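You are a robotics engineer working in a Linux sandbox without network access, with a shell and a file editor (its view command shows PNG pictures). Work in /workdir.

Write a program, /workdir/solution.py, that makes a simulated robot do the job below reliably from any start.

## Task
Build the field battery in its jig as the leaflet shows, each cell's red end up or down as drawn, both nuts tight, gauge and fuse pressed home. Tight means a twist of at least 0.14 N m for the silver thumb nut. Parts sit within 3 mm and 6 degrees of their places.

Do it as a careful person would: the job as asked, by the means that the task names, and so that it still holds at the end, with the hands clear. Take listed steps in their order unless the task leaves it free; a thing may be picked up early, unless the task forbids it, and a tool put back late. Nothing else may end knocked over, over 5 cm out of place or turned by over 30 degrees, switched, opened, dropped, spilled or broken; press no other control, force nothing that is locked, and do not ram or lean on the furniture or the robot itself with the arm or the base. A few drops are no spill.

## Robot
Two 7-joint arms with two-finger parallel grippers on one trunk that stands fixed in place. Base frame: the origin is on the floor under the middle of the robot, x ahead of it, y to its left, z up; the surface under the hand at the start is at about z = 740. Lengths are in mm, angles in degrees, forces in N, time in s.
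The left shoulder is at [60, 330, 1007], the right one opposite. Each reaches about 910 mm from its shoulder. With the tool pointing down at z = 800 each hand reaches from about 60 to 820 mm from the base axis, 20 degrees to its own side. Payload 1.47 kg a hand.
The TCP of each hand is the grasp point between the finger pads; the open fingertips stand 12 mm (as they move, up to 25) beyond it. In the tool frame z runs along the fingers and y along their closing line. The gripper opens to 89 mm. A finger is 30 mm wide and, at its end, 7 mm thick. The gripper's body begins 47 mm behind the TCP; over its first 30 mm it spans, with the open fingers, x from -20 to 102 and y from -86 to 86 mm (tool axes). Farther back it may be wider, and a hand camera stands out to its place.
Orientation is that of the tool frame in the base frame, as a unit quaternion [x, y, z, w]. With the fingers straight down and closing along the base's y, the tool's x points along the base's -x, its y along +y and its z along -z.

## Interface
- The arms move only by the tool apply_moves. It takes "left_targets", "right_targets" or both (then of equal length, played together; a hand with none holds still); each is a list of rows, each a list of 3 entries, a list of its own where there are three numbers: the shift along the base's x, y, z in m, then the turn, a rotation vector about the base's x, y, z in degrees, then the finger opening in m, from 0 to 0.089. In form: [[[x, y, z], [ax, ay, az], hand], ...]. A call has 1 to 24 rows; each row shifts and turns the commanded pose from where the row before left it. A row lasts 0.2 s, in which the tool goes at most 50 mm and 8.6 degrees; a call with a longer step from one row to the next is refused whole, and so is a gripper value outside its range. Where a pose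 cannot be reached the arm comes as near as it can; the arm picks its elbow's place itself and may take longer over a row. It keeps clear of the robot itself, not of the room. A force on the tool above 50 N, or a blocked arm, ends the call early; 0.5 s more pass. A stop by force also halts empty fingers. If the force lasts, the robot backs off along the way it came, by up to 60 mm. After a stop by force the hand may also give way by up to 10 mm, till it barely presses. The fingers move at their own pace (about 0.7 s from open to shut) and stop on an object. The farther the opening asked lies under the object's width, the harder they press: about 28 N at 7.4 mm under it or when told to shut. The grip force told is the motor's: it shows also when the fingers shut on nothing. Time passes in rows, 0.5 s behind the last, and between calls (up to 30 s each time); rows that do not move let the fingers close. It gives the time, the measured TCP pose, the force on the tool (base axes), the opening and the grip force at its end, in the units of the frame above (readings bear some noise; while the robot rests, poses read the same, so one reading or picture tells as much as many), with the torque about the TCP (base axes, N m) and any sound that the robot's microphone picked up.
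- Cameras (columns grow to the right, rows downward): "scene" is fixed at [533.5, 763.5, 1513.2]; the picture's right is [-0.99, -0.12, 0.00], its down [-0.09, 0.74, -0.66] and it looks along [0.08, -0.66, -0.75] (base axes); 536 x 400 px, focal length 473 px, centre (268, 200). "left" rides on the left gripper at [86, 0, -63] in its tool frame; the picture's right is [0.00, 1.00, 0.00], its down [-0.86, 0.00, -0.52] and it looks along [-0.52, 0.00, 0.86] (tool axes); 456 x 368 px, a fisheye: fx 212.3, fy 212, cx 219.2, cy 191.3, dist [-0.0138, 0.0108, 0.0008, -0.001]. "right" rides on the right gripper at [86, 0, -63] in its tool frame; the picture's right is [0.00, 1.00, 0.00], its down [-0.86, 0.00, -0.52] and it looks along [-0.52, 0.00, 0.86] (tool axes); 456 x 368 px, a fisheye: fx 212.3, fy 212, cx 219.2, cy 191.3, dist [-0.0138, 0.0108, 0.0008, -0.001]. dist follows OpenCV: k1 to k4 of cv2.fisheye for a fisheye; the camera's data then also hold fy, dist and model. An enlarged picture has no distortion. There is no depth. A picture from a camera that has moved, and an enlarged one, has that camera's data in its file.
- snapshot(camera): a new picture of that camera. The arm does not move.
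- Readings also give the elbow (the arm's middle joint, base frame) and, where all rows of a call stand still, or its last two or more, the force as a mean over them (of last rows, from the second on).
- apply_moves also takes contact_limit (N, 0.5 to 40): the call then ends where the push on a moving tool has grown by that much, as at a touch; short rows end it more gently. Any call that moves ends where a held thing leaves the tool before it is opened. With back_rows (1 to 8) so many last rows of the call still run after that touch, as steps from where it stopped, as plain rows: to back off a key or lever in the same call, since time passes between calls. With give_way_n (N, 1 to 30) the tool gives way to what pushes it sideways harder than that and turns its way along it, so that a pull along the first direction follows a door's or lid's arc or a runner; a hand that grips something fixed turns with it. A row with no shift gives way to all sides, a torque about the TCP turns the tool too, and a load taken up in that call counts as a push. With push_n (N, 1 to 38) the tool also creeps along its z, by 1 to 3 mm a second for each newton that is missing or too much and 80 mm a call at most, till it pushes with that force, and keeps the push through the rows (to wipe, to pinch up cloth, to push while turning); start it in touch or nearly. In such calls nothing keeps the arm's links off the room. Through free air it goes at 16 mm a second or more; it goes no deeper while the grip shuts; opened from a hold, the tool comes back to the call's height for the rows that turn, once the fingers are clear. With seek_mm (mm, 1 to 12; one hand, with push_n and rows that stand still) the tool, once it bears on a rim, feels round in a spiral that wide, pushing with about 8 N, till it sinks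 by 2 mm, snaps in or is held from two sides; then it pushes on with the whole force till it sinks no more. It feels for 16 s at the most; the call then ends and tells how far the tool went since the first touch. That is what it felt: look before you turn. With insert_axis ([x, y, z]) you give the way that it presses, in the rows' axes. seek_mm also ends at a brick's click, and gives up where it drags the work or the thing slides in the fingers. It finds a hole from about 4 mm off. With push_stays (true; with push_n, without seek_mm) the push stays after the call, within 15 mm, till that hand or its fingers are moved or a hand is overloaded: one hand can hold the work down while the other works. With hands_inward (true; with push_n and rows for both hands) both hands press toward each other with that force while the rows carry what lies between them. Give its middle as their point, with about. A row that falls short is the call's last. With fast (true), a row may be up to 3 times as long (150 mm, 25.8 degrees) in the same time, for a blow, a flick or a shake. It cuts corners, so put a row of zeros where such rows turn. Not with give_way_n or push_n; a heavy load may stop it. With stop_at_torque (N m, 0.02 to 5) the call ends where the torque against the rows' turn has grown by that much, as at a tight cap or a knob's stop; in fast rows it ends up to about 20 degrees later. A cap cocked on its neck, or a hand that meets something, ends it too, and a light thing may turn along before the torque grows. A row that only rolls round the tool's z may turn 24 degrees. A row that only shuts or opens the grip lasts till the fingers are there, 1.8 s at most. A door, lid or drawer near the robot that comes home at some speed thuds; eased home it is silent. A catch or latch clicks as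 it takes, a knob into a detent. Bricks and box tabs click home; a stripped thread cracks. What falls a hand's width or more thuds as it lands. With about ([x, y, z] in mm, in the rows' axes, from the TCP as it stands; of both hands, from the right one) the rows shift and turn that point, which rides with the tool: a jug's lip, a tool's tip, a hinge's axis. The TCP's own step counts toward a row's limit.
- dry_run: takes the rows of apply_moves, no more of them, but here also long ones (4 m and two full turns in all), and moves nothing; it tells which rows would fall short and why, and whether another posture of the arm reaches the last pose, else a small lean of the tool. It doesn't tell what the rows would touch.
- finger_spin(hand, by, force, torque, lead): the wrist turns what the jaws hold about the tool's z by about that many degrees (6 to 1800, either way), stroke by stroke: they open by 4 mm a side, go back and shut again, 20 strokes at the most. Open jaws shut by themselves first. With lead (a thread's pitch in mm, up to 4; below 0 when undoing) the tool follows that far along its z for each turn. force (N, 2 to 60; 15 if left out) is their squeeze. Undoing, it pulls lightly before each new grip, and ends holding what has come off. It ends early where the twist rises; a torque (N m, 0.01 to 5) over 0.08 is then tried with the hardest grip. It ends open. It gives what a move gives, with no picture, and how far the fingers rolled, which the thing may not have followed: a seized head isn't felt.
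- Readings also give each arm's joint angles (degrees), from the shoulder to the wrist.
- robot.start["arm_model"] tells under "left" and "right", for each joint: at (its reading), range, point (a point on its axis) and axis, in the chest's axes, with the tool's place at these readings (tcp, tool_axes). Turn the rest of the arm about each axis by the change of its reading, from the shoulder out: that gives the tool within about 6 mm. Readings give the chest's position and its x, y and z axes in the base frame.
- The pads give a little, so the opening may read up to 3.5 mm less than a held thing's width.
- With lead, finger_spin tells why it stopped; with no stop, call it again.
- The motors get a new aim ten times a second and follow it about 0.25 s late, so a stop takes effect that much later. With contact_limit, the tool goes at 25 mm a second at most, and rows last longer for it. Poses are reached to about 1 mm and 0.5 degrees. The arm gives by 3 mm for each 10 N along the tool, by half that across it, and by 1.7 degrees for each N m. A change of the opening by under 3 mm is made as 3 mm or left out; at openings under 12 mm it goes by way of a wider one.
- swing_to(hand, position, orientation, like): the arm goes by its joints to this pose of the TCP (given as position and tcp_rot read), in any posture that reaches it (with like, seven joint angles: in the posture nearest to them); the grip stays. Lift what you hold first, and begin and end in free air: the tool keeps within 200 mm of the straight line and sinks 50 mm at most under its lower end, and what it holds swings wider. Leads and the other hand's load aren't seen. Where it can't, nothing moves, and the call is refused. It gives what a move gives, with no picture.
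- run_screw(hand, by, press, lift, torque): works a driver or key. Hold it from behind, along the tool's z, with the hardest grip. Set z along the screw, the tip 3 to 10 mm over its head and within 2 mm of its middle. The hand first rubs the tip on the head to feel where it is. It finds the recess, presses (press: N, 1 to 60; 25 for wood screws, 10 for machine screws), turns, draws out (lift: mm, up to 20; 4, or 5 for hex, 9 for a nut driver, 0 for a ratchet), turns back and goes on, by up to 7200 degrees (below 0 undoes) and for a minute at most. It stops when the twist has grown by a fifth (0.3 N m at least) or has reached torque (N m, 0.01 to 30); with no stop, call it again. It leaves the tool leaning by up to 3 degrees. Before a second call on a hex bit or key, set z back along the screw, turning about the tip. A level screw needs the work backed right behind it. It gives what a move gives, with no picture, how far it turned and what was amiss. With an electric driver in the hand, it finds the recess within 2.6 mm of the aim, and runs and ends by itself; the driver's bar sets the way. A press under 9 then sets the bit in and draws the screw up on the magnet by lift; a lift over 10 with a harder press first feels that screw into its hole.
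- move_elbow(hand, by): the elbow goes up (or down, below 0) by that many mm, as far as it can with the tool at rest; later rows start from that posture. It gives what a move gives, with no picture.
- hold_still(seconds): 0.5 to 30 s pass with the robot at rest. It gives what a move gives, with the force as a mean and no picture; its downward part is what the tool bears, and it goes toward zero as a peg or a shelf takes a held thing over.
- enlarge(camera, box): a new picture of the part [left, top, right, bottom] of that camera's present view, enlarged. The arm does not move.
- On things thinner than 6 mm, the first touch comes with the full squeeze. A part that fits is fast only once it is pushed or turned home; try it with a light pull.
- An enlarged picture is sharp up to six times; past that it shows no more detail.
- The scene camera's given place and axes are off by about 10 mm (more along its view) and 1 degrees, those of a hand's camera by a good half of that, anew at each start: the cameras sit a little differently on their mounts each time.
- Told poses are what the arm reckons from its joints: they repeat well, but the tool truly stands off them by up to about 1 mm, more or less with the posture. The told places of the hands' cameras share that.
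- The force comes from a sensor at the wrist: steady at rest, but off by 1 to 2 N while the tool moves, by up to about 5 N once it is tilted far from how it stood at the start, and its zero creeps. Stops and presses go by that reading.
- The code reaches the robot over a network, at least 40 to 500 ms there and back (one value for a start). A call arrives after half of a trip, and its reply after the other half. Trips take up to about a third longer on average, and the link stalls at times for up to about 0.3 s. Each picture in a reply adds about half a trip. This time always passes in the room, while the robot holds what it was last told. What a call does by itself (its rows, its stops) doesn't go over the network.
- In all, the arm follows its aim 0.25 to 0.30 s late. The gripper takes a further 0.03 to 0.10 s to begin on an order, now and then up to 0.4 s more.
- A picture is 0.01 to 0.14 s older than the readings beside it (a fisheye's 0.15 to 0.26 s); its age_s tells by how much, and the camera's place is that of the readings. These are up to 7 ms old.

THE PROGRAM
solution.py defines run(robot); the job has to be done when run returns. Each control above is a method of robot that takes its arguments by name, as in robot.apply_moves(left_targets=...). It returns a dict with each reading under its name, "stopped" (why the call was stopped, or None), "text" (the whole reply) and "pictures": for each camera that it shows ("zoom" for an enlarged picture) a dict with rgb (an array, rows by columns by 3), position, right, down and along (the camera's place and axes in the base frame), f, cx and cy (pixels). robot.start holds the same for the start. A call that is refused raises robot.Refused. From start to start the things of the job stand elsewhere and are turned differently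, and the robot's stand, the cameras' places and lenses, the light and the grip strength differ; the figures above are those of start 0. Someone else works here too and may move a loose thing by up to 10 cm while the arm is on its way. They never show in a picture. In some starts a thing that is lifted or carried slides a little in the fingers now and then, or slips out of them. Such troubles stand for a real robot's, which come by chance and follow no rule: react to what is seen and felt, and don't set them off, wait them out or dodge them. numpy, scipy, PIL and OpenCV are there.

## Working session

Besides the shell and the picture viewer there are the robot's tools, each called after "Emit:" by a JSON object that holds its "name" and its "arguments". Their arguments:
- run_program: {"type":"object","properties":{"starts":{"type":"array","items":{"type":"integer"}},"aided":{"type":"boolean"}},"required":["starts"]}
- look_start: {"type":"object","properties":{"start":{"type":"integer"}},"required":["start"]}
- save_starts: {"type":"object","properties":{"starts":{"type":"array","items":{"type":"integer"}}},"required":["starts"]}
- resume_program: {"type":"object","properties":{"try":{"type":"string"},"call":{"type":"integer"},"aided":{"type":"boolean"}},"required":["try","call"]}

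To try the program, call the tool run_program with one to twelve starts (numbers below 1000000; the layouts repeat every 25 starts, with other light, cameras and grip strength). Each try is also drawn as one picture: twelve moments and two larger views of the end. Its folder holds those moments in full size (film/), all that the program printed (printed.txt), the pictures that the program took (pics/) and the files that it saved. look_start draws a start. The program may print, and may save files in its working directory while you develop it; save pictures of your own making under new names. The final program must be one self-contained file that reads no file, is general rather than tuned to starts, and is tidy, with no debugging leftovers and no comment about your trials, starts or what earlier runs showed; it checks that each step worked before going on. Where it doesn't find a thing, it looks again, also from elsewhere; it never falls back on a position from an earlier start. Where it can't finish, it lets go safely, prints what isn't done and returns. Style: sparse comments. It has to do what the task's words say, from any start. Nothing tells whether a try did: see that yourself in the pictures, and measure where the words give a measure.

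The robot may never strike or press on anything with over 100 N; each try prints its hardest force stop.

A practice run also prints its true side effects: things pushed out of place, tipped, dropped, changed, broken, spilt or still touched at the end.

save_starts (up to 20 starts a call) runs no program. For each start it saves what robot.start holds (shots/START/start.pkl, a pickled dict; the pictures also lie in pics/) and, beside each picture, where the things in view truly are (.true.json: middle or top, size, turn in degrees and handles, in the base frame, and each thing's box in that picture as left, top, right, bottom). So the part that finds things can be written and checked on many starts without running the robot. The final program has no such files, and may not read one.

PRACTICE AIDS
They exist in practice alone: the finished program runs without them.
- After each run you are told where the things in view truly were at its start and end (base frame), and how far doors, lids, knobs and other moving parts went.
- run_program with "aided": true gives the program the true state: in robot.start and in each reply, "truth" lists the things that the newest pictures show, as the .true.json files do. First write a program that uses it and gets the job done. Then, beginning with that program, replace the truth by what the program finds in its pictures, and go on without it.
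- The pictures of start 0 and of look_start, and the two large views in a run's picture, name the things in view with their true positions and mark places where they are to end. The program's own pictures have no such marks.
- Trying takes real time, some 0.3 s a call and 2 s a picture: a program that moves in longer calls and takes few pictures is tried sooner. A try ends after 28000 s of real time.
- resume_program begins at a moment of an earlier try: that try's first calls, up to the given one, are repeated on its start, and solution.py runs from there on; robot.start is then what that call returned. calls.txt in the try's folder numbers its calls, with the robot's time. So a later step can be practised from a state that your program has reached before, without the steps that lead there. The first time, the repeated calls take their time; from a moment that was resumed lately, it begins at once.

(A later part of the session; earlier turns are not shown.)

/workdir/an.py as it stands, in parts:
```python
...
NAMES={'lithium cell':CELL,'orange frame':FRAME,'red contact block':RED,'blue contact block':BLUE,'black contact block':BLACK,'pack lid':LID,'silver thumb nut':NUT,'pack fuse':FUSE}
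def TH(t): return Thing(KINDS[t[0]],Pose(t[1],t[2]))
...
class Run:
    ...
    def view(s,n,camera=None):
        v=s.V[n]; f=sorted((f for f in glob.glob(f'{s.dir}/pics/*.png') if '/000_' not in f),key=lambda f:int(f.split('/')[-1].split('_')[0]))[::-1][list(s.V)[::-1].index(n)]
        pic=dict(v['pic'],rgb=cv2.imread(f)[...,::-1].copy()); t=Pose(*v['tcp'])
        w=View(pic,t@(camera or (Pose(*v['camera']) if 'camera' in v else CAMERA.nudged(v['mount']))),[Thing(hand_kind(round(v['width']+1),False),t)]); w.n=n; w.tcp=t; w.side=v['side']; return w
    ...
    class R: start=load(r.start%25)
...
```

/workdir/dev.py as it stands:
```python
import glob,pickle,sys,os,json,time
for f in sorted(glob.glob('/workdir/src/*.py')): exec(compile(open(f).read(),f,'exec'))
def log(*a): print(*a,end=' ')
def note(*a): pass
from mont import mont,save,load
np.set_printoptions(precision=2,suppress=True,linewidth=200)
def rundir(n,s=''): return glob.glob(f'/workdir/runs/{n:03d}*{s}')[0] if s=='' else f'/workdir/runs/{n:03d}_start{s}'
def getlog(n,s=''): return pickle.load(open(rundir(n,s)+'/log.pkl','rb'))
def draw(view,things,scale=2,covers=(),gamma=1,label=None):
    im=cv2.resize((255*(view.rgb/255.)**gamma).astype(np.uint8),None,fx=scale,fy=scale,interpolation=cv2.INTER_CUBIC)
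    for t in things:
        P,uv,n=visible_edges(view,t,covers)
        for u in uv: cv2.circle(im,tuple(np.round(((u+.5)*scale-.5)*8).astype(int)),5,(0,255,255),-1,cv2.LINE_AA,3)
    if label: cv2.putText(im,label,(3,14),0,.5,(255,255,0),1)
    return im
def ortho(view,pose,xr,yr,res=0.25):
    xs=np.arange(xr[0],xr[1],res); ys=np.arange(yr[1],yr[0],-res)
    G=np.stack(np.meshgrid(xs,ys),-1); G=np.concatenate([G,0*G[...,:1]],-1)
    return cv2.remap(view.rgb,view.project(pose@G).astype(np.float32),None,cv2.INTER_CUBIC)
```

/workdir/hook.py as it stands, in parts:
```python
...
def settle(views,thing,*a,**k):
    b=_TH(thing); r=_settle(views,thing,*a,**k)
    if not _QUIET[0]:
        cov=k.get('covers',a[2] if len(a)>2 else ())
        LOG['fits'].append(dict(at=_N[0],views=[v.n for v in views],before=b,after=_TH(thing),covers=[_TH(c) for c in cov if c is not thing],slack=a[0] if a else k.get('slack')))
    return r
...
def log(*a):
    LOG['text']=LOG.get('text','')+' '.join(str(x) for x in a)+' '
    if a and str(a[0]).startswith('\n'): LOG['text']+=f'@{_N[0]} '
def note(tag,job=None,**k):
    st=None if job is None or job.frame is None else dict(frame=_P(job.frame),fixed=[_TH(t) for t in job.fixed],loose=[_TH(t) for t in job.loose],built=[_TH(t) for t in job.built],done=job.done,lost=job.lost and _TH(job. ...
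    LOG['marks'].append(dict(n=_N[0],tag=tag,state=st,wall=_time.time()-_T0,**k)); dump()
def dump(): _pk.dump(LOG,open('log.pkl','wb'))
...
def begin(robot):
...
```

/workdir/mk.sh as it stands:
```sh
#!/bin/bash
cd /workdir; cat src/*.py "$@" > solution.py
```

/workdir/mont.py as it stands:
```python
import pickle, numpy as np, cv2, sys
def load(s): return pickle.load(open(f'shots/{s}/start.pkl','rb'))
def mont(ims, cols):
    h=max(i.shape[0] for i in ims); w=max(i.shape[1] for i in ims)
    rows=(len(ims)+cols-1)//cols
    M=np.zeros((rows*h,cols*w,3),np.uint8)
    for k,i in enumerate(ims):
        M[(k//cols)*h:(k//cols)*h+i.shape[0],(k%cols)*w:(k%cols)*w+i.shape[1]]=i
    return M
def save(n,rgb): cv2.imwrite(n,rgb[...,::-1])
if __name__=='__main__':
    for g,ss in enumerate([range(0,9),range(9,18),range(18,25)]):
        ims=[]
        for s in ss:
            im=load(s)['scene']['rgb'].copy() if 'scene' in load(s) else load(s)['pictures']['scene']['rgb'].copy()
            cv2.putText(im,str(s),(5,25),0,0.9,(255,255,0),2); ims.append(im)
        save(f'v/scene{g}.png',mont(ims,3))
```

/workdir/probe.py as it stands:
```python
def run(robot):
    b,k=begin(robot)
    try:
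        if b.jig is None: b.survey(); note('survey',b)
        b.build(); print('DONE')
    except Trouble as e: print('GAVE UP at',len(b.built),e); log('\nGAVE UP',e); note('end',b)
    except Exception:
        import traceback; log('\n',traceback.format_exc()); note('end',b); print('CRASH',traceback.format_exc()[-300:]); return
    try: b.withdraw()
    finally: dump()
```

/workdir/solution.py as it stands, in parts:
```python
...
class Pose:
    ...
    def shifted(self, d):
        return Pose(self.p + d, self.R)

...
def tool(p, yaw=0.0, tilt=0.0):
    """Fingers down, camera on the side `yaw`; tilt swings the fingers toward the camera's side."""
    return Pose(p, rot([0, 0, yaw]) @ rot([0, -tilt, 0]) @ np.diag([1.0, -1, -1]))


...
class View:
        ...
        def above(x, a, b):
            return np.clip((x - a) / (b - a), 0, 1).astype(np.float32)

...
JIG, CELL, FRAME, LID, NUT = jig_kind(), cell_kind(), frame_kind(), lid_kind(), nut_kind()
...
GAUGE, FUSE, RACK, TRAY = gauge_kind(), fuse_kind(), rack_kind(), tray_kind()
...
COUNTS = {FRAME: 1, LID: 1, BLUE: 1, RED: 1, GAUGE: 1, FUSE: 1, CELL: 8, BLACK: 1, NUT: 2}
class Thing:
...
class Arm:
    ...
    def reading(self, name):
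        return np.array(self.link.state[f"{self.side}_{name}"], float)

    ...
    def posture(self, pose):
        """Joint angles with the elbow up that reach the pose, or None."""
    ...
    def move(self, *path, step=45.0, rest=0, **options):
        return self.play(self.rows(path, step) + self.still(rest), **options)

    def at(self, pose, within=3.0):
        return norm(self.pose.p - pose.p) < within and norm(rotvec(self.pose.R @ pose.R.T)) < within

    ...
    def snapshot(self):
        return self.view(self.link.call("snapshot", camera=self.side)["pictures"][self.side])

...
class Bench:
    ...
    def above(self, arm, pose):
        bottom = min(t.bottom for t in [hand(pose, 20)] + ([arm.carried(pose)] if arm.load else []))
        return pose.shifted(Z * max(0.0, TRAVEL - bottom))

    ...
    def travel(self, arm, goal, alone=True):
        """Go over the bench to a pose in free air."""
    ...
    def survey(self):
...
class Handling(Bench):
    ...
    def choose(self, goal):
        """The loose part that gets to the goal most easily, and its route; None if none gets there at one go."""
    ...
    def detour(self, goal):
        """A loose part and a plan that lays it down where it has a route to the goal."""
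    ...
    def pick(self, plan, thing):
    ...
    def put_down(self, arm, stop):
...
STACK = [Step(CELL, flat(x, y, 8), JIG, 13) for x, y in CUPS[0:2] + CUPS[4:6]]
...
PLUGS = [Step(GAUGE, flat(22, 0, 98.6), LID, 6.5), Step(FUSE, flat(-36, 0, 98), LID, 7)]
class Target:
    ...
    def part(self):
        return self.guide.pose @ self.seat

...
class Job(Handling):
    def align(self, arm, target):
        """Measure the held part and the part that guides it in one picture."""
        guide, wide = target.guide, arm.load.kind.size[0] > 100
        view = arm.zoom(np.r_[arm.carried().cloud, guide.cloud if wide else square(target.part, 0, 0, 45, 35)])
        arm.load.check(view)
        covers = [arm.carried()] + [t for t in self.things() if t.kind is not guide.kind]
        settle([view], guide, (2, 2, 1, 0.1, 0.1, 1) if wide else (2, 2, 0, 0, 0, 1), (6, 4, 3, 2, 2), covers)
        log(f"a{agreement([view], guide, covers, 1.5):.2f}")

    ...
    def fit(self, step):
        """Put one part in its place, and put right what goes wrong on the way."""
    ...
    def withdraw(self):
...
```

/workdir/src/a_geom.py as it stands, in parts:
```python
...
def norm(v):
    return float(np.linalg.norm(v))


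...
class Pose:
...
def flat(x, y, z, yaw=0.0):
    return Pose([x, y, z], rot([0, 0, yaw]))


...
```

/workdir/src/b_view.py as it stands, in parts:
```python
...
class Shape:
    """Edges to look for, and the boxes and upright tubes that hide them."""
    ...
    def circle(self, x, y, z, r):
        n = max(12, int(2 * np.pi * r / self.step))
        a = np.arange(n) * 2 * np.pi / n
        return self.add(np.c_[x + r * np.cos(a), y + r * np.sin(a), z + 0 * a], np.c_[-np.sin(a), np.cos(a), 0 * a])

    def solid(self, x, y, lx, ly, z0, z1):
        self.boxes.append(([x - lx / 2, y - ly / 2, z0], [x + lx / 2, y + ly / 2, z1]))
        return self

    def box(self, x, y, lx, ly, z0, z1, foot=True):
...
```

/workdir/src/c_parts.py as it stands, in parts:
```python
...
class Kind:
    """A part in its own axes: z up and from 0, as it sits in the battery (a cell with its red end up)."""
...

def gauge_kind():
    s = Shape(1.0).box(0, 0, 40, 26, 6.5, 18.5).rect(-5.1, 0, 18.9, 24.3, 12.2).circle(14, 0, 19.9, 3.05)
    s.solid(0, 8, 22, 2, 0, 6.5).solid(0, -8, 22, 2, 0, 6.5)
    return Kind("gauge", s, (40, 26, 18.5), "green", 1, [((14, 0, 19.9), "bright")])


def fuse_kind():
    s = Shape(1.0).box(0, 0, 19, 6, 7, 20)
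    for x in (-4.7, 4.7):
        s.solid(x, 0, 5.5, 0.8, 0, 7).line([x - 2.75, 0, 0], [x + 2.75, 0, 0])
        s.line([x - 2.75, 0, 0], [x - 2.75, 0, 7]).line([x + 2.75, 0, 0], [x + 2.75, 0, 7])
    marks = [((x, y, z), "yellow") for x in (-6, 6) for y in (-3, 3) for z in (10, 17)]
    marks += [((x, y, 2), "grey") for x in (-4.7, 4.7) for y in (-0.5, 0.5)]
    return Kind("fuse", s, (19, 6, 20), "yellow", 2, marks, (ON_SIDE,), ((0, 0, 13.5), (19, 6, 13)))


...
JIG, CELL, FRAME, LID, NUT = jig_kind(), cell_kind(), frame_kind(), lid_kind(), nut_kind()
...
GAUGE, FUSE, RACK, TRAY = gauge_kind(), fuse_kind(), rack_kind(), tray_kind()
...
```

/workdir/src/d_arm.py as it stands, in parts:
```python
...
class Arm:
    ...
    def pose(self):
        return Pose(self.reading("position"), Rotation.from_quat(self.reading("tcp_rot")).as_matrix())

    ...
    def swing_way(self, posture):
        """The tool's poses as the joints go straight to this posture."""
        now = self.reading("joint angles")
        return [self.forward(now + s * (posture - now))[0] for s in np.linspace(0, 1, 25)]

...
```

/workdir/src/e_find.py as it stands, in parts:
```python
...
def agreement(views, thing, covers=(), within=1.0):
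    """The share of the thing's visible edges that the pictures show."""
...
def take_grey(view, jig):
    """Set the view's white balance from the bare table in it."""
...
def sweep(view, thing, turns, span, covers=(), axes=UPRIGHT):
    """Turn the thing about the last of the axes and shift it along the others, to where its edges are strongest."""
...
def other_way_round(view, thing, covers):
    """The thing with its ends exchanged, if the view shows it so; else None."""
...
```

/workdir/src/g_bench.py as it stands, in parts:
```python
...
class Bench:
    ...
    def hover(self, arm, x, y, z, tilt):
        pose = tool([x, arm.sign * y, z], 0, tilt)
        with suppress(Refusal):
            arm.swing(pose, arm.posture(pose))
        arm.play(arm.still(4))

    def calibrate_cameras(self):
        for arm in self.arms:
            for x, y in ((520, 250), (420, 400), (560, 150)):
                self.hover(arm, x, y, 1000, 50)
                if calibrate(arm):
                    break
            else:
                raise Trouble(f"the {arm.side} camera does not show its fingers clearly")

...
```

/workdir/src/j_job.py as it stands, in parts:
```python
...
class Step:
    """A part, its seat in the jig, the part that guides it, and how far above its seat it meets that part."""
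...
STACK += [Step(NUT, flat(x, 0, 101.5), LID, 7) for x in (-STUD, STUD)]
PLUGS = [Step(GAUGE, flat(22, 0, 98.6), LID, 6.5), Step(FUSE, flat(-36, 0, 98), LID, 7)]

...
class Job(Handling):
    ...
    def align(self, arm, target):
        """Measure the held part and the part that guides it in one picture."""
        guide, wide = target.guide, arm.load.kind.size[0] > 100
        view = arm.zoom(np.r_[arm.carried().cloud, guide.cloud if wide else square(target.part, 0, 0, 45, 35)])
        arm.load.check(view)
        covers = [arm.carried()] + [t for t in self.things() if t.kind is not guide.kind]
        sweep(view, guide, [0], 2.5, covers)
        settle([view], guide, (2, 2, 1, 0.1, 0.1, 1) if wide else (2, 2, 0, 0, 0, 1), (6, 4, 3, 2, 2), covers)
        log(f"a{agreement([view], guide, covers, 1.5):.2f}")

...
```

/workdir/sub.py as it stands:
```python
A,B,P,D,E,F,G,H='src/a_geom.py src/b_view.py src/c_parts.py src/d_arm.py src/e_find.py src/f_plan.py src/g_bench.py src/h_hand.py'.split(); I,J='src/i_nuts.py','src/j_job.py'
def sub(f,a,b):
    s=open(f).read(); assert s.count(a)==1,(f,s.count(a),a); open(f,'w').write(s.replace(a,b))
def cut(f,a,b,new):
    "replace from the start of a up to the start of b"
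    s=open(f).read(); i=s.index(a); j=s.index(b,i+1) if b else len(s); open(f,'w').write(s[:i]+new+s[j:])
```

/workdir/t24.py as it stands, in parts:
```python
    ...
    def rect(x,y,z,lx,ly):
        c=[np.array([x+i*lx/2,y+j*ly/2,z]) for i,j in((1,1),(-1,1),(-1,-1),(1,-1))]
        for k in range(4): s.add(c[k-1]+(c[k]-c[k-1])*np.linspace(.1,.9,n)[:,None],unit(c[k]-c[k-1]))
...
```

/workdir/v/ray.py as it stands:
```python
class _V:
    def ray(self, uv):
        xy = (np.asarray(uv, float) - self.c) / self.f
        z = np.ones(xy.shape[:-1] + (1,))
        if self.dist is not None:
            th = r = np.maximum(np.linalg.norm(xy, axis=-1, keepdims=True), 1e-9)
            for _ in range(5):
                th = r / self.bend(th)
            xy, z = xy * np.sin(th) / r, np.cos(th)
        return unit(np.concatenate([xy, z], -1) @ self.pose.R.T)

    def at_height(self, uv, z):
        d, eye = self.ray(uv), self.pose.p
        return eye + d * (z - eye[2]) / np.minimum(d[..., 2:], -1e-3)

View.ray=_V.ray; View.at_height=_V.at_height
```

```bash
cd /workdir && cat > /tmp/e3.py <<'EOF'
from sub import *
cut(P,"def gauge_kind():","def fuse_kind",'''def gauge_kind():
    s = Shape(1.0).box(0, 0, 39.7, 25.3, 5.7, 18).rect(-5, 0, 18.2, 24.2, 12.2).circle(14.1, 0, 19, 3.03)
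    s.solid(0, 8, 22, 2, 0, 6).solid(0, -8, 22, 2, 0, 6)
    return Kind("gauge", s, (40, 26, 18), "green", 1, [((14.1, 0, 19), "bright")])


''')
sub(J,"Step(GAUGE, flat(22, 0, 98.6), LID, 6.5)","Step(GAUGE, flat(22, 0, 98.7), LID, 6.2)")
EOF
python /tmp/e3.py; cat > t25.py <<'EOF'
from an import *
import dev
OUT={}
for s in (5,6,7,8,11,15,20,21,23):
    r=Run(25,s); fr=Pose(*r.marks[0]['state']['frame']); last=-9
    for f in r.fits:
        if tuple(f['slack'] or ())!=(5,5,0,0,0,5): continue
        n=f['views'][0]; first=n-last>6; last=n
        if not first or f['after'][0] not in('cell','gauge','fuse'): continue
        v=take_grey(r.view(n),fr); t=TH(f['after']); C=[TH(c) for c in f['covers']]
        if t.kind is GAUGE: settle([v],t,(2,2,2,0,0,2),(6,4,3,2),C)
        if agreement([v],t,C,2)<.45: continue
        got=[]; dev.log=lambda *a: got.append(a[0]); other_way_round(v,t,C)
        OUT.setdefault(t.kind.name+('U' if t.pose.R[2,2]>.5 else 'D' if t.pose.R[2,2]<-.5 else 'L'),[]).append(float(got[0][1:]))
for k,v in OUT.items(): print(k,len(v),np.sort(v))
EOF
python t25.py
cat > t26.py <<'EOF'
from an import *
CAM={k:Pose(*v) for k,v in pickle.load(open('v/cam.pkl','rb')).items()}
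for s in (7,21,8):
    r=Run(25,s); o=[]
    for f in r.fits:
        if tuple(f['slack'] or ()) not in((2,2,0,0,0,1),(2,2,1,.1,.1,1)): continue
        n=f['views'][0]; v=r.view(n,CAM.get((s,r.V[n]['side']))); C=[TH(c) for c in f['covers']]; a,b=TH(f['before']),TH(f['before'])
        settle([v],a,f['slack'],(6,4,3,2,2),C); sweep(v,b,[0],2.5,C); settle([v],b,f['slack'],(6,4,3,2,2),C)
        if norm(a.pose.p-b.pose.p)>.25: o.append(f"{n}{a.kind.name[0]}:{norm(a.pose.p-b.pose.p):.1f} {agreement([v],a,C,1.5):.2f}>{agreement([v],b,C,1.5):.2f}")
    print(s,o)
EOF
python t26.py
```

```text
cellU 53 [0.16 0.16 0.16 0.16 0.18 0.22 0.22 0.22 0.24 0.24 0.26 0.26 0.26 0.26 0.27 0.27 0.28 0.28 0.29 0.29 0.3  0.3  0.3  0.31 0.32 0.32 0.32 0.32 0.32 0.33 0.33 0.33 0.36 0.37 0.38 0.38 0.38 0.39 0.39
 0.4  0.4  0.4  0.41 0.41 0.41 0.41 0.41 0.41 0.42 0.43 0.45 0.46 0.54]
cellD 19 [0.45 0.49 0.54 0.55 0.55 0.55 0.56 0.56 0.58 0.58 0.6  0.63 0.63 0.63 0.67 0.67 0.74 0.78 0.8 ]
gaugeU 16 [0.15 0.44 1.02 1.12 1.13 1.13 1.14 1.14 1.14 1.14 1.15 1.15 1.15 1.19 1.23 1.28]
fuseL 9 [-0.    0.18  0.18  0.2   0.21  0.22  0.23  0.23  0.24]
cellL 1 [0.64]
7 ['329f:1.1 0.69>0.75', '352f:0.5 0.64>0.74', '375f:0.7 0.53>0.67', '446l:1.8 0.68>0.79', '448l:2.2 0.70>0.65']
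21 ['98j:0.3 0.83>0.78', '303j:0.3 0.86>0.87', '373f:0.4 0.78>0.80', '375f:3.0 0.80>0.81', '419j:0.4 0.86>0.87', '463l:2.6 0.65>0.89', '485l:1.3 0.60>0.79', '487l:1.7 0.64>0.75', '708l:2.6 0.61>0.72', '710l:1.4 0.63>0.84', '731l:1.5 0.64>0.82', '750l:0.9 0.75>0.74', '752l:1.8 0.63>0.81', '790l:0.7 0.74>0.74', '792l:1.5 0.61>0.81', '810l:1.8 0.63>0.72', '812l:0.9 0.66>0.79', '830l:1.9 0.70>0.72', '832l:1.3 0.58>0.84', '870l:2.1 0.80>0.73', '872l:1.3 0.62>0.78', '890l:0.9 0.66>0.73', '892l:0.9 0.64>0.76', '910l:1.5 0.60>0.70', '912l:1.7 0.65>0.85', '950l:3.1 0.75>0.76', '952l:2.5 0.66>0.84', '976l:1.4 0.68>0.69', '978l:1.7 0.59>0.70', '998l:1.8 0.65>0.84', '1000l:2.5 0.69>0.81', '1039l:2.1 0.78>0.78', '1041l:2.2 0.82>0.83', '1059l:2.0 0.82>0.83', '1061l:1.5 0.78>0.78', '1079l:2.8 0.79>0.74', '1081l:1.5 0.77>0.80', '1120l:1.9 0.72>0.75', '1122l:1.7 0.81>0.77', '1141l:2.6 0.69>0.80', '1143l:1.5 0.68>0.78', '1161l:1.9 0.65>0.76', '1163l:2.0 0.68>0.85']
8 ['98j:0.4 0.71>0.77', '148j:0.3 0.80>0.82', '304j:1.1 0.93>0.92', '399j:0.3 0.87>0.86', '426l:0.4 0.66>0.78', '428l:0.4 0.70>0.76', '450l:4.0 0.72>0.77', '732l:0.3 0.71>0.69']
```

```bash
cd /workdir && cat > t26.py <<'EOF'
from an import *
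CAM={k:Pose(*v) for k,v in pickle.load(open('v/cam.pkl','rb')).items()}
for s in (7,21):
    r=Run(25,s)
    for f in r.fits:
        if tuple(f['slack'] or ()) not in((2,2,0,0,0,1),) or f['after'][0]=='jig': continue
        n=f['views'][0]; v=r.view(n,CAM.get((s,r.V[n]['side']))); C=[TH(c) for c in f['covers']]; a,b=TH(f['before']),TH(f['before'])
        if n>520: continue
        T=[u for u in r.calls[n]['reply'].get('truth',[]) if NAMES.get(u['name']) is a.kind]
        if not T: continue
        settle([v],a,f['slack'],(6,4,3,2,2),C); sweep(v,b,[0],2.5,C); settle([v],b,f['slack'],(6,4,3,2,2),C)
        e=lambda t:((t.middle-T[0]['centre'])@t.pose.R)[:2].round(1)
        print(s,n,a.kind.name,C[0].kind.name,'before',e(TH(f['before'])),'plain',e(a),f"{agreement([v],a,C,1.5):.2f}",'sweep',e(b),f"{agreement([v],b,C,1.5):.2f}")
print(T[0])
EOF
python t26.py
```

```text
7 327 frame red block before [-0.8 -0.1] plain [0.  0.3] 0.90 sweep [0.  0.3] 0.90
7 329 frame red block before [-0.6 -1. ] plain [-0.2 -0.7] 0.69 sweep [-0.3  0.4] 0.75
7 350 frame blue block before [-0.6 -1.1] plain [-0.3 -0.5] 0.95 sweep [-0.3 -0.5] 0.95
7 352 frame blue block before [-1.  -1.4] plain [-0.2 -0.8] 0.64 sweep [-0.2 -0.3] 0.74
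7 373 frame black block before [-0.6 -1.1] plain [-0.3 -0.2] 0.87 sweep [-0.3 -0.2] 0.89
7 375 frame black block before [-0.9 -0.5] plain [-0.7  0.8] 0.53 sweep [0.  0.6] 0.67
7 421 lid nut before [-0.6 -1.1] plain [ 0.4 -0.9] 0.92 sweep [ 0.4 -0.9] 0.91
7 423 lid nut before [-0.8 -2. ] plain [ 0.3 -0.7] 0.91 sweep [ 0.4 -0.7] 0.91
7 446 lid nut before [-0.6 -1.1] plain [-0.2 -1.3] 0.68 sweep [1.1 0. ] 0.79
7 448 lid nut before [-0.1 -1.1] plain [-0.1 -1.4] 0.70 sweep [ 2.  -0.7] 0.65
21 348 frame red block before [ 1.  -1.1] plain [ 1.3 -0.8] 0.82 sweep [ 1.3 -0.7] 0.83
21 350 frame red block before [ 0.9 -1. ] plain [ 1.1 -0.6] 0.78 sweep [ 1.1 -0.5] 0.80
21 373 frame blue block before [0.5 0.8] plain [0.3 1.1] 0.78 sweep [0.7 1.2] 0.80
21 375 frame blue block before [0.4 1.5] plain [0.4 2. ] 0.80 sweep [-0.6 -0.8] 0.81
21 396 frame black block before [0.5 0.8] plain [0. 0.] 0.86 sweep [0. 0.] 0.86
21 398 frame black block before [-0.4  0.2] plain [-0.2  0.8] 0.76 sweep [-0.2  0.8] 0.76
21 461 lid nut before [-0.2 -0.4] plain [ 0.4 -0.9] 0.88 sweep [ 0.4 -0.9] 0.88
21 463 lid nut before [0.1 1.4] plain [0.7 1.6] 0.65 sweep [ 0.7 -1.1] 0.89
21 485 lid nut before [-0.5  0.6] plain [-0.4  0.2] 0.60 sweep [0.9 0.3] 0.79
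21 487 lid nut before [0.  0.3] plain [-0.4 -0.5] 0.64 sweep [ 1.2 -0. ] 0.75
{'name': 'pack lid', 'centre': [706.0, -21.0, 836.0], 'size': [196.0, 44.0, 18.0], 'yaw': -102.0, 'tilt': 0, 'foot_top_z': [827.0, 845.0]}
```

```bash
cd /workdir && cat > /tmp/e4.py <<'EOF'
from sub import *
cut(J,'''        sweep(view, guide, [0], 2.5, covers)''','''        log(f"a{''','''        slack = (2, 2, 1, 0.1, 0.1, 1) if wide else (2, 2, 0, 0, 0, 1)
        starts = [guide, sweep(view, Thing(guide.kind, guide.pose), [0], 2.5, covers)]
        fits = [settle([view], start, slack, covers=covers) for start in starts]
        guide.pose = max(fits, key=lambda fit: agreement([view], fit, covers, 1.5)).pose
''')
EOF
python /tmp/e4.py
cat > probe2.py <<'EOF'
def run(robot):
    b,k=begin(robot)
    try:
        b.survey(); note('survey',b)
        b.fit(STACK[0]); note('step1',b)
        ups=[t for t in b.loose if t.kind is CELL and t.pose.R[2,2]<.5]
        b.fixed+=ups; b.loose=[t for t in b.loose if t not in ups]; COUNTS[CELL]-=len(ups)
        b.fit(STACK[4]); note('step2',b)
        st=PLUGS[1]; goal=Thing(FUSE,b.jig.pose@st.seat)
        found=b.choose(goal)
        if not found:
            log('\nDETOUR'); thing,plan=b.detour(goal); b.pick(plan,thing); b.put_down(plan.arm,plan.stops[1]); found=b.choose(goal)
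        thing,(plan,)=found; b.pick(plan,thing); arm=plan.arm; pose=plan.stops[1].part@arm.load.hold
        b.travel(arm,b.above(arm,pose.shifted(Z*27))); arm.move(pose,step=5); log('at',arm.reading('joint angles'),arm.reading('elbow'),arm.at(pose,1)); arm.snapshot()
        note('end',b)
    except Trouble as e: print('GAVE UP at',len(b.built),e); log('\nGAVE UP',e); note('end',b)
    except Exception:
        import traceback; log('\n',traceback.format_exc()); note('end',b); print('CRASH',traceback.format_exc()[-300:]); return
    try: b.withdraw()
    finally: dump()
EOF
./mk.sh hook.py probe2.py; python -m pyflakes solution.py 2>/dev/null | head; python - <<'E'
from an import *
class R: start=load(0)
b=Job(R)
for a in b.arms:
    for x,y,z,t in[(520,250,1000,50),(420,400,1000,50),(560,150,1000,50),(420,300,1080,31),(480,150,1080,31),(330,480,1080,31)]:
        print(a.side,a.posture(tool([x,a.sign*y,z],0,t)))
E
```

```text
right [-15.83 -24.78  24.56 158.06 -15.64  -5.01  27.56]
right None
right [ 18.54  -8.77   0.06 136.55 -75.49  14.63  87.25]
right [  4.84 -47.82   1.16 148.89  -2.92  48.1    7.23]
right [ 23.11 -24.65   4.63 133.   -17.08  44.99  37.09]
right [-33.98 -55.9   -5.69 150.55  15.88  61.15 -42.91]
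left [-15.85 -24.75  24.63 157.99 -15.74  -4.98  27.7 ]
left None
left [ 18.61  -8.71   0.07 136.49 -75.48  14.66  87.27]
left [  4.91 -47.75   1.18 148.85  -2.93  48.08   7.29]
left [ 23.15 -24.57   4.65 132.93 -17.09  44.99  37.12]
left [-33.87 -55.89  -5.66 150.55  15.86  61.13 -42.82]
```

```bash
cd /workdir && python - <<'E'
from an import *
for s in (0,1,7):
  class R: start=load(s)
  b=Job(R)
  for a in b.arms[:1]:
    for x,y,z,t in[(560,200,1000,35),(560,420,1020,30),(600,130,1040,30)]:
        print(a.side,a.posture(tool([x,a.sign*y,z],0,t)))
from sub import *
sub(G,'''for x, y in ((520, 250), (420, 400), (560, 150)):
                self.hover(arm, x, y, 1000, 50)''','''for x, y in ((560, 200), (560, 420), (620, 150)):
                self.hover(arm, x, y, 1010, 35)''')
E
./mk.sh hook.py probe2.py
```

```text
right [ 11.72 -10.94   3.77 136.85 -22.74  21.65  34.44]
right [ -9.68 -12.83  -1.84 133.2   10.55  30.56 -19.26]
right [ 24.58  -0.08  -1.34 115.52 -18.67  38.11  35.31]
right [ 11.78 -10.88   3.76 136.8  -22.77  21.66  34.48]
right [ -9.65 -12.79  -1.83 133.17  10.53  30.56 -19.23]
right [ 24.63  -0.01  -1.35 115.45 -18.67  38.12  35.32]
right [ 11.74 -10.88   3.76 136.81 -22.75  21.65  34.46]
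right [ -9.68 -12.78  -1.83 133.17  10.55  30.56 -19.26]
right [ 24.6   -0.01  -1.36 115.47 -18.67  38.11  35.31]
```

Emit:
{"name": "run_program", "arguments": {"starts": [26,30,31,45,48], "aided": true}}

```text
start 26: the program ran to its end; ended at 300 s after 177 calls; force stops 0; side effects: none; picture: runs/027_start26/film.png
truly, at the start (base frame, mm): lithium cell middle [299.0, 684.0, 772.0], turned 122.0 degrees; lithium cell middle [310.0, 382.0, 772.0], turned -52.0 degrees; lithium cell middle [354.0, 537.0, 778.0], turned -59.0 degrees; lithium cell middle [571.0, 721.0, 772.0], turned 107.0 degrees; lithium cell middle [357.0, 440.0, 772.0], turned -122.0 degrees; lithium cell middle [364.0, 664.0, 772.0], turned -73.0 degrees; lithium cell middle [205.0, 600.0, 772.0], turned -61.0 degrees; lithium cell middle [413.0, 516.0, 778.0], turned -59.0 degrees; orange frame middle [480.0, 347.0, 749.0], turned -58.0 degrees; red contact block middle [496.0, 67.0, 747.0], turned 43.0 degrees; blue contact block middle [642.0, 154.0, 747.0], turned -149.0 degrees; black contact block middle [545.0, 137.0, 747.0], turned -39.0 degrees; pack lid middle [432.0, 278.0, 749.0], turned -52.0 degrees; silver thumb nut middle [461.0, 649.0, 746.0], turned 180.0 degrees; silver thumb nut middle [321.0, 611.0, 746.0], turned 81.0 degrees; charge gauge module middle [577.0, 222.0, 749.0], turned -95.0 degrees
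truly, at the end (base frame, mm): lithium cell middle [299.0, 684.0, 772.0], turned 122.0 degrees; lithium cell middle [589.0, 438.0, 780.0], turned 143.0 degrees; lithium cell middle [354.0, 537.0, 778.0], turned -59.0 degrees; lithium cell middle [571.0, 721.0, 772.0], turned 107.0 degrees; lithium cell middle [357.0, 440.0, 772.0], turned -122.0 degrees; lithium cell middle [570.0, 469.0, 780.0], turned -133.0 degrees; lithium cell middle [205.0, 600.0, 772.0], turned -61.0 degrees; lithium cell middle [413.0, 516.0, 778.0], turned -59.0 degrees; orange frame middle [480.0, 347.0, 749.0], turned -58.0 degrees; red contact block middle [496.0, 67.0, 747.0], turned 43.0 degrees; blue contact block middle [642.0, 154.0, 747.0], turned -149.0 degrees; black contact block middle [545.0, 137.0, 747.0], turned -39.0 degrees; pack lid middle [432.0, 278.0, 749.0], turned -52.0 degrees; silver thumb nut middle [461.0, 649.0, 746.0], turned 180.0 degrees; silver thumb nut middle [321.0, 611.0, 746.0], turned 81.0 degrees; pack fuse middle [533.0, 85.0, 743.0], turned 46.0 degrees
GAVE UP at 2 the fuse is not where it was

start 30: the program ran to its end; ended at 329 s after 165 calls; force stops 0; side effects: none; picture: runs/027_start30/film.png
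truly, at the start (base frame, mm): lithium cell middle [905.0, 195.0, 772.0], turned -48.0 degrees; lithium cell middle [678.0, 327.0, 772.0], turned 154.0 degrees; lithium cell middle [615.0, 248.0, 778.0], turned -93.0 degrees; lithium cell middle [485.0, 231.0, 772.0], turned -49.0 degrees; lithium cell middle [559.0, 365.0, 772.0], turned -160.0 degrees; lithium cell middle [721.0, 215.0, 772.0], turned -127.0 degrees; lithium cell middle [642.0, 130.0, 772.0], turned 33.0 degrees; lithium cell middle [653.0, 199.0, 778.0], turned -93.0 degrees; orange frame middle [570.0, 12.0, 749.0], turned -87.0 degrees; red contact block middle [434.0, -187.0, 747.0], turned 99.0 degrees; blue contact block middle [552.0, -177.0, 747.0], turned 68.0 degrees; black contact block middle [436.0, -262.0, 747.0], turned -84.0 degrees; pack lid middle [497.0, 26.0, 749.0], turned -103.0 degrees; silver thumb nut middle [820.0, 237.0, 746.0], turned -17.0 degrees; silver thumb nut middle [721.0, 317.0, 746.0], turned -49.0 degrees; pack fuse middle [622.0, -123.0, 743.0], turned 128.0 degrees
truly, at the end (base frame, mm): lithium cell middle [905.0, 195.0, 772.0], turned -48.0 degrees; lithium cell middle [678.0, 327.0, 772.0], turned 154.0 degrees; lithium cell middle [615.0, 248.0, 778.0], turned -93.0 degrees; lithium cell middle [734.0, 28.0, 780.0], turned -49.0 degrees; lithium cell middle [559.0, 365.0, 772.0], turned -160.0 degrees; lithium cell middle [721.0, 215.0, 772.0], turned -127.0 degrees; lithium cell middle [726.0, -6.0, 780.0], turned 107.0 degrees; lithium cell middle [653.0, 199.0, 778.0], turned -93.0 degrees; orange frame middle [570.0, 12.0, 749.0], turned -87.0 degrees; red contact block middle [434.0, -187.0, 747.0], turned 99.0 degrees; blue contact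 block middle [552.0, -177.0, 747.0], turned 68.0 degrees; black contact block middle [436.0, -262.0, 747.0], turned -84.0 degrees; pack lid middle [497.0, 26.0, 749.0], turned -103.0 degrees; silver thumb nut middle [820.0, 237.0, 746.0], turned -17.0 degrees; silver thumb nut middle [721.0, 317.0, 746.0], turned -49.0 degrees; pack fuse middle [636.0, 117.0, 743.0], turned -1.0 degrees

start 31: the program ran to its end; ended at 321 s after 177 calls; force stops 0; side effects: none; picture: runs/027_start31/film.png
truly, at the start (base frame, mm): lithium cell middle [460.0, 159.0, 772.0], turned -73.0 degrees; lithium cell middle [732.0, 152.0, 772.0], turned -79.0 degrees; lithium cell middle [613.0, 146.0, 778.0], turned -96.0 degrees; lithium cell middle [781.0, 92.0, 772.0], turned 46.0 degrees; lithium cell middle [562.0, 168.0, 778.0], turned 14.0 degrees; lithium cell middle [599.0, 250.0, 772.0], turned -145.0 degrees; lithium cell middle [780.0, 136.0, 772.0], turned 14.0 degrees; lithium cell middle [648.0, 94.0, 778.0], turned -96.0 degrees; orange frame middle [531.0, -89.0, 749.0], turned -100.0 degrees; red contact block middle [409.0, -269.0, 747.0], turned 106.0 degrees; blue contact block middle [494.0, -288.0, 747.0], turned -79.0 degrees; black contact block middle [489.0, -375.0, 747.0], turned 171.0 degrees; pack lid middle [447.0, -74.0, 749.0], turned -103.0 degrees; silver thumb nut middle [516.0, 202.0, 746.0], turned 64.0 degrees; silver thumb nut middle [646.0, 28.0, 746.0], turned -50.0 degrees; pack fuse middle [376.0, -117.0, 743.0], turned 178.0 degrees
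truly, at the end (base frame, mm): lithium cell middle [683.0, -72.0, 780.0], turned -43.0 degrees; lithium cell middle [732.0, 152.0, 772.0], turned -79.0 degrees; lithium cell middle [613.0, 146.0, 778.0], turned -96.0 degrees; lithium cell middle [781.0, 92.0, 772.0], turned 46.0 degrees; lithium cell middle [562.0, 168.0, 778.0], turned 14.0 degrees; lithium cell middle [675.0, -107.0, 780.0], turned 130.0 degrees; lithium cell middle [780.0, 136.0, 772.0], turned 14.0 degrees; lithium cell middle [648.0, 94.0, 778.0], turned -96.0 degrees; orange frame middle [531.0, -89.0, 749.0], turned -100.0 degrees; red contact block middle [409.0, -269.0, 747.0], turned 106.0 degrees; blue contact block middle [494.0, -288.0, 747.0], turned -79.0 degrees; black contact block middle [489.0, -375.0, 747.0], turned 171.0 degrees; pack lid middle [447.0, -74.0, 749.0], turned -103.0 degrees; silver thumb nut middle [516.0, 202.0, 746.0], turned 64.0 degrees; silver thumb nut middle [646.0, 28.0, 746.0], turned -50.0 degrees; pack fuse middle [591.0, 38.0, 743.0], turned -137.0 degrees

start 45: the program ran to its end; ended at 257 s after 141 calls; force stops 0; side effects: none; picture: runs/027_start45/film.png
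truly, at the start (base frame, mm): lithium cell middle [574.0, 272.0, 772.0], turned 5.0 degrees; lithium cell middle [697.0, 350.0, 772.0], turned -24.0 degrees; lithium cell middle [605.0, 222.0, 778.0], turned -86.0 degrees; lithium cell middle [775.0, 275.0, 772.0], turned 94.0 degrees; lithium cell middle [867.0, 194.0, 772.0], turned 161.0 degrees; lithium cell middle [734.0, 251.0, 772.0], turned 96.0 degrees; lithium cell middle [560.0, -136.0, 772.0], turned 70.0 degrees; lithium cell middle [648.0, 177.0, 778.0], turned -86.0 degrees; orange frame middle [585.0, 2.0, 749.0], turned -100.0 degrees; red contact block middle [474.0, -143.0, 747.0], turned -94.0 degrees; blue contact block middle [494.0, -214.0, 747.0], turned -4.0 degrees; black contact block middle [412.0, -228.0, 747.0], turned 152.0 degrees; pack lid middle [498.0, 14.0, 749.0], turned -96.0 degrees; silver thumb nut middle [793.0, 179.0, 746.0], turned -25.0 degrees; silver thumb nut middle [717.0, 158.0, 746.0], turned -155.0 degrees; pack fuse middle [699.0, -267.0, 747.0], turned -22.0 degrees
truly, at the end (base frame, mm): lithium cell middle [574.0, 272.0, 772.0], turned 5.0 degrees; lithium cell middle [727.0, -7.0, 780.0], turned -160.0 degrees; lithium cell middle [605.0, 222.0, 778.0], turned -86.0 degrees; lithium cell middle [775.0, 275.0, 772.0], turned 94.0 degrees; lithium cell middle [867.0, 194.0, 772.0], turned 161.0 degrees; lithium cell middle [734.0, 251.0, 772.0], turned 96.0 degrees; lithium cell middle [734.0, 29.0, 780.0], turned 99.0 degrees; lithium cell middle [648.0, 177.0, 778.0], turned -86.0 degrees; orange frame middle [585.0, 2.0, 749.0], turned -100.0 degrees; red contact block middle [474.0, -143.0, 747.0], turned -94.0 degrees; blue contact block middle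 [494.0, -214.0, 747.0], turned -4.0 degrees; black contact block middle [412.0, -228.0, 747.0], turned 152.0 degrees; pack lid middle [498.0, 14.0, 749.0], turned -96.0 degrees; silver thumb nut middle [793.0, 179.0, 746.0], turned -25.0 degrees; silver thumb nut middle [717.0, 158.0, 746.0], turned -155.0 degrees; pack fuse middle [750.0, -251.0, 743.0], turned -4.0 degrees
GAVE UP at 2 the fuse is not where it was

start 48: the program ran to its end; ended at 378 s after 211 calls; force stops 0; side effects: none; picture: runs/027_start48/film.png
truly, at the start (base frame, mm): lithium cell middle [642.0, 125.0, 772.0], turned 113.0 degrees; lithium cell middle [571.0, 126.0, 772.0], turned 97.0 degrees; lithium cell middle [616.0, 234.0, 778.0], turned -103.0 degrees; lithium cell middle [730.0, 303.0, 772.0], turned 114.0 degrees; lithium cell middle [740.0, 238.0, 772.0], turned -95.0 degrees; lithium cell middle [527.0, 149.0, 749.0], turned 167.0 degrees; lithium cell middle [492.0, 151.0, 772.0], turned 5.0 degrees; lithium cell middle [644.0, 179.0, 778.0], turned -103.0 degrees; orange frame middle [579.0, -1.0, 749.0], turned -101.0 degrees; red contact block middle [427.0, -164.0, 747.0], turned -31.0 degrees; blue contact block middle [558.0, -160.0, 747.0], turned -98.0 degrees; black contact block middle [499.0, -228.0, 747.0], turned 75.0 degrees; pack lid middle [474.0, -10.0, 749.0], turned -99.0 degrees; silver thumb nut middle [592.0, 349.0, 746.0], turned -112.0 degrees; silver thumb nut middle [716.0, 178.0, 746.0], turned 179.0 degrees; charge gauge module middle [580.0, -256.0, 749.0], turned -172.0 degrees
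truly, at the end (base frame, mm): lithium cell middle [642.0, 125.0, 772.0], turned 113.0 degrees; lithium cell middle [726.0, -6.0, 780.0], turned 28.0 degrees; lithium cell middle [616.0, 234.0, 778.0], turned -103.0 degrees; lithium cell middle [730.0, 303.0, 772.0], turned 114.0 degrees; lithium cell middle [740.0, 238.0, 772.0], turned -95.0 degrees; lithium cell middle [527.0, 149.0, 749.0], turned 167.0 degrees; lithium cell middle [734.0, 29.0, 780.0], turned 4.0 degrees; lithium cell middle [644.0, 179.0, 778.0], turned -103.0 degrees; orange frame middle [579.0, -1.0, 749.0], turned -101.0 degrees; red contact block middle [427.0, -164.0, 747.0], turned -31.0 degrees; blue contact block middle [558.0, -160.0, 747.0], turned -98.0 degrees; black contact block middle [499.0, -228.0, 747.0], turned 75.0 degrees; pack lid middle [474.0, -10.0, 749.0], turned -99.0 degrees; silver thumb nut middle [592.0, 349.0, 746.0], turned -112.0 degrees; silver thumb nut middle [716.0, 178.0, 746.0], turned 179.0 degrees; pack fuse middle [580.0, 133.0, 743.0], turned 91.0 degrees
```

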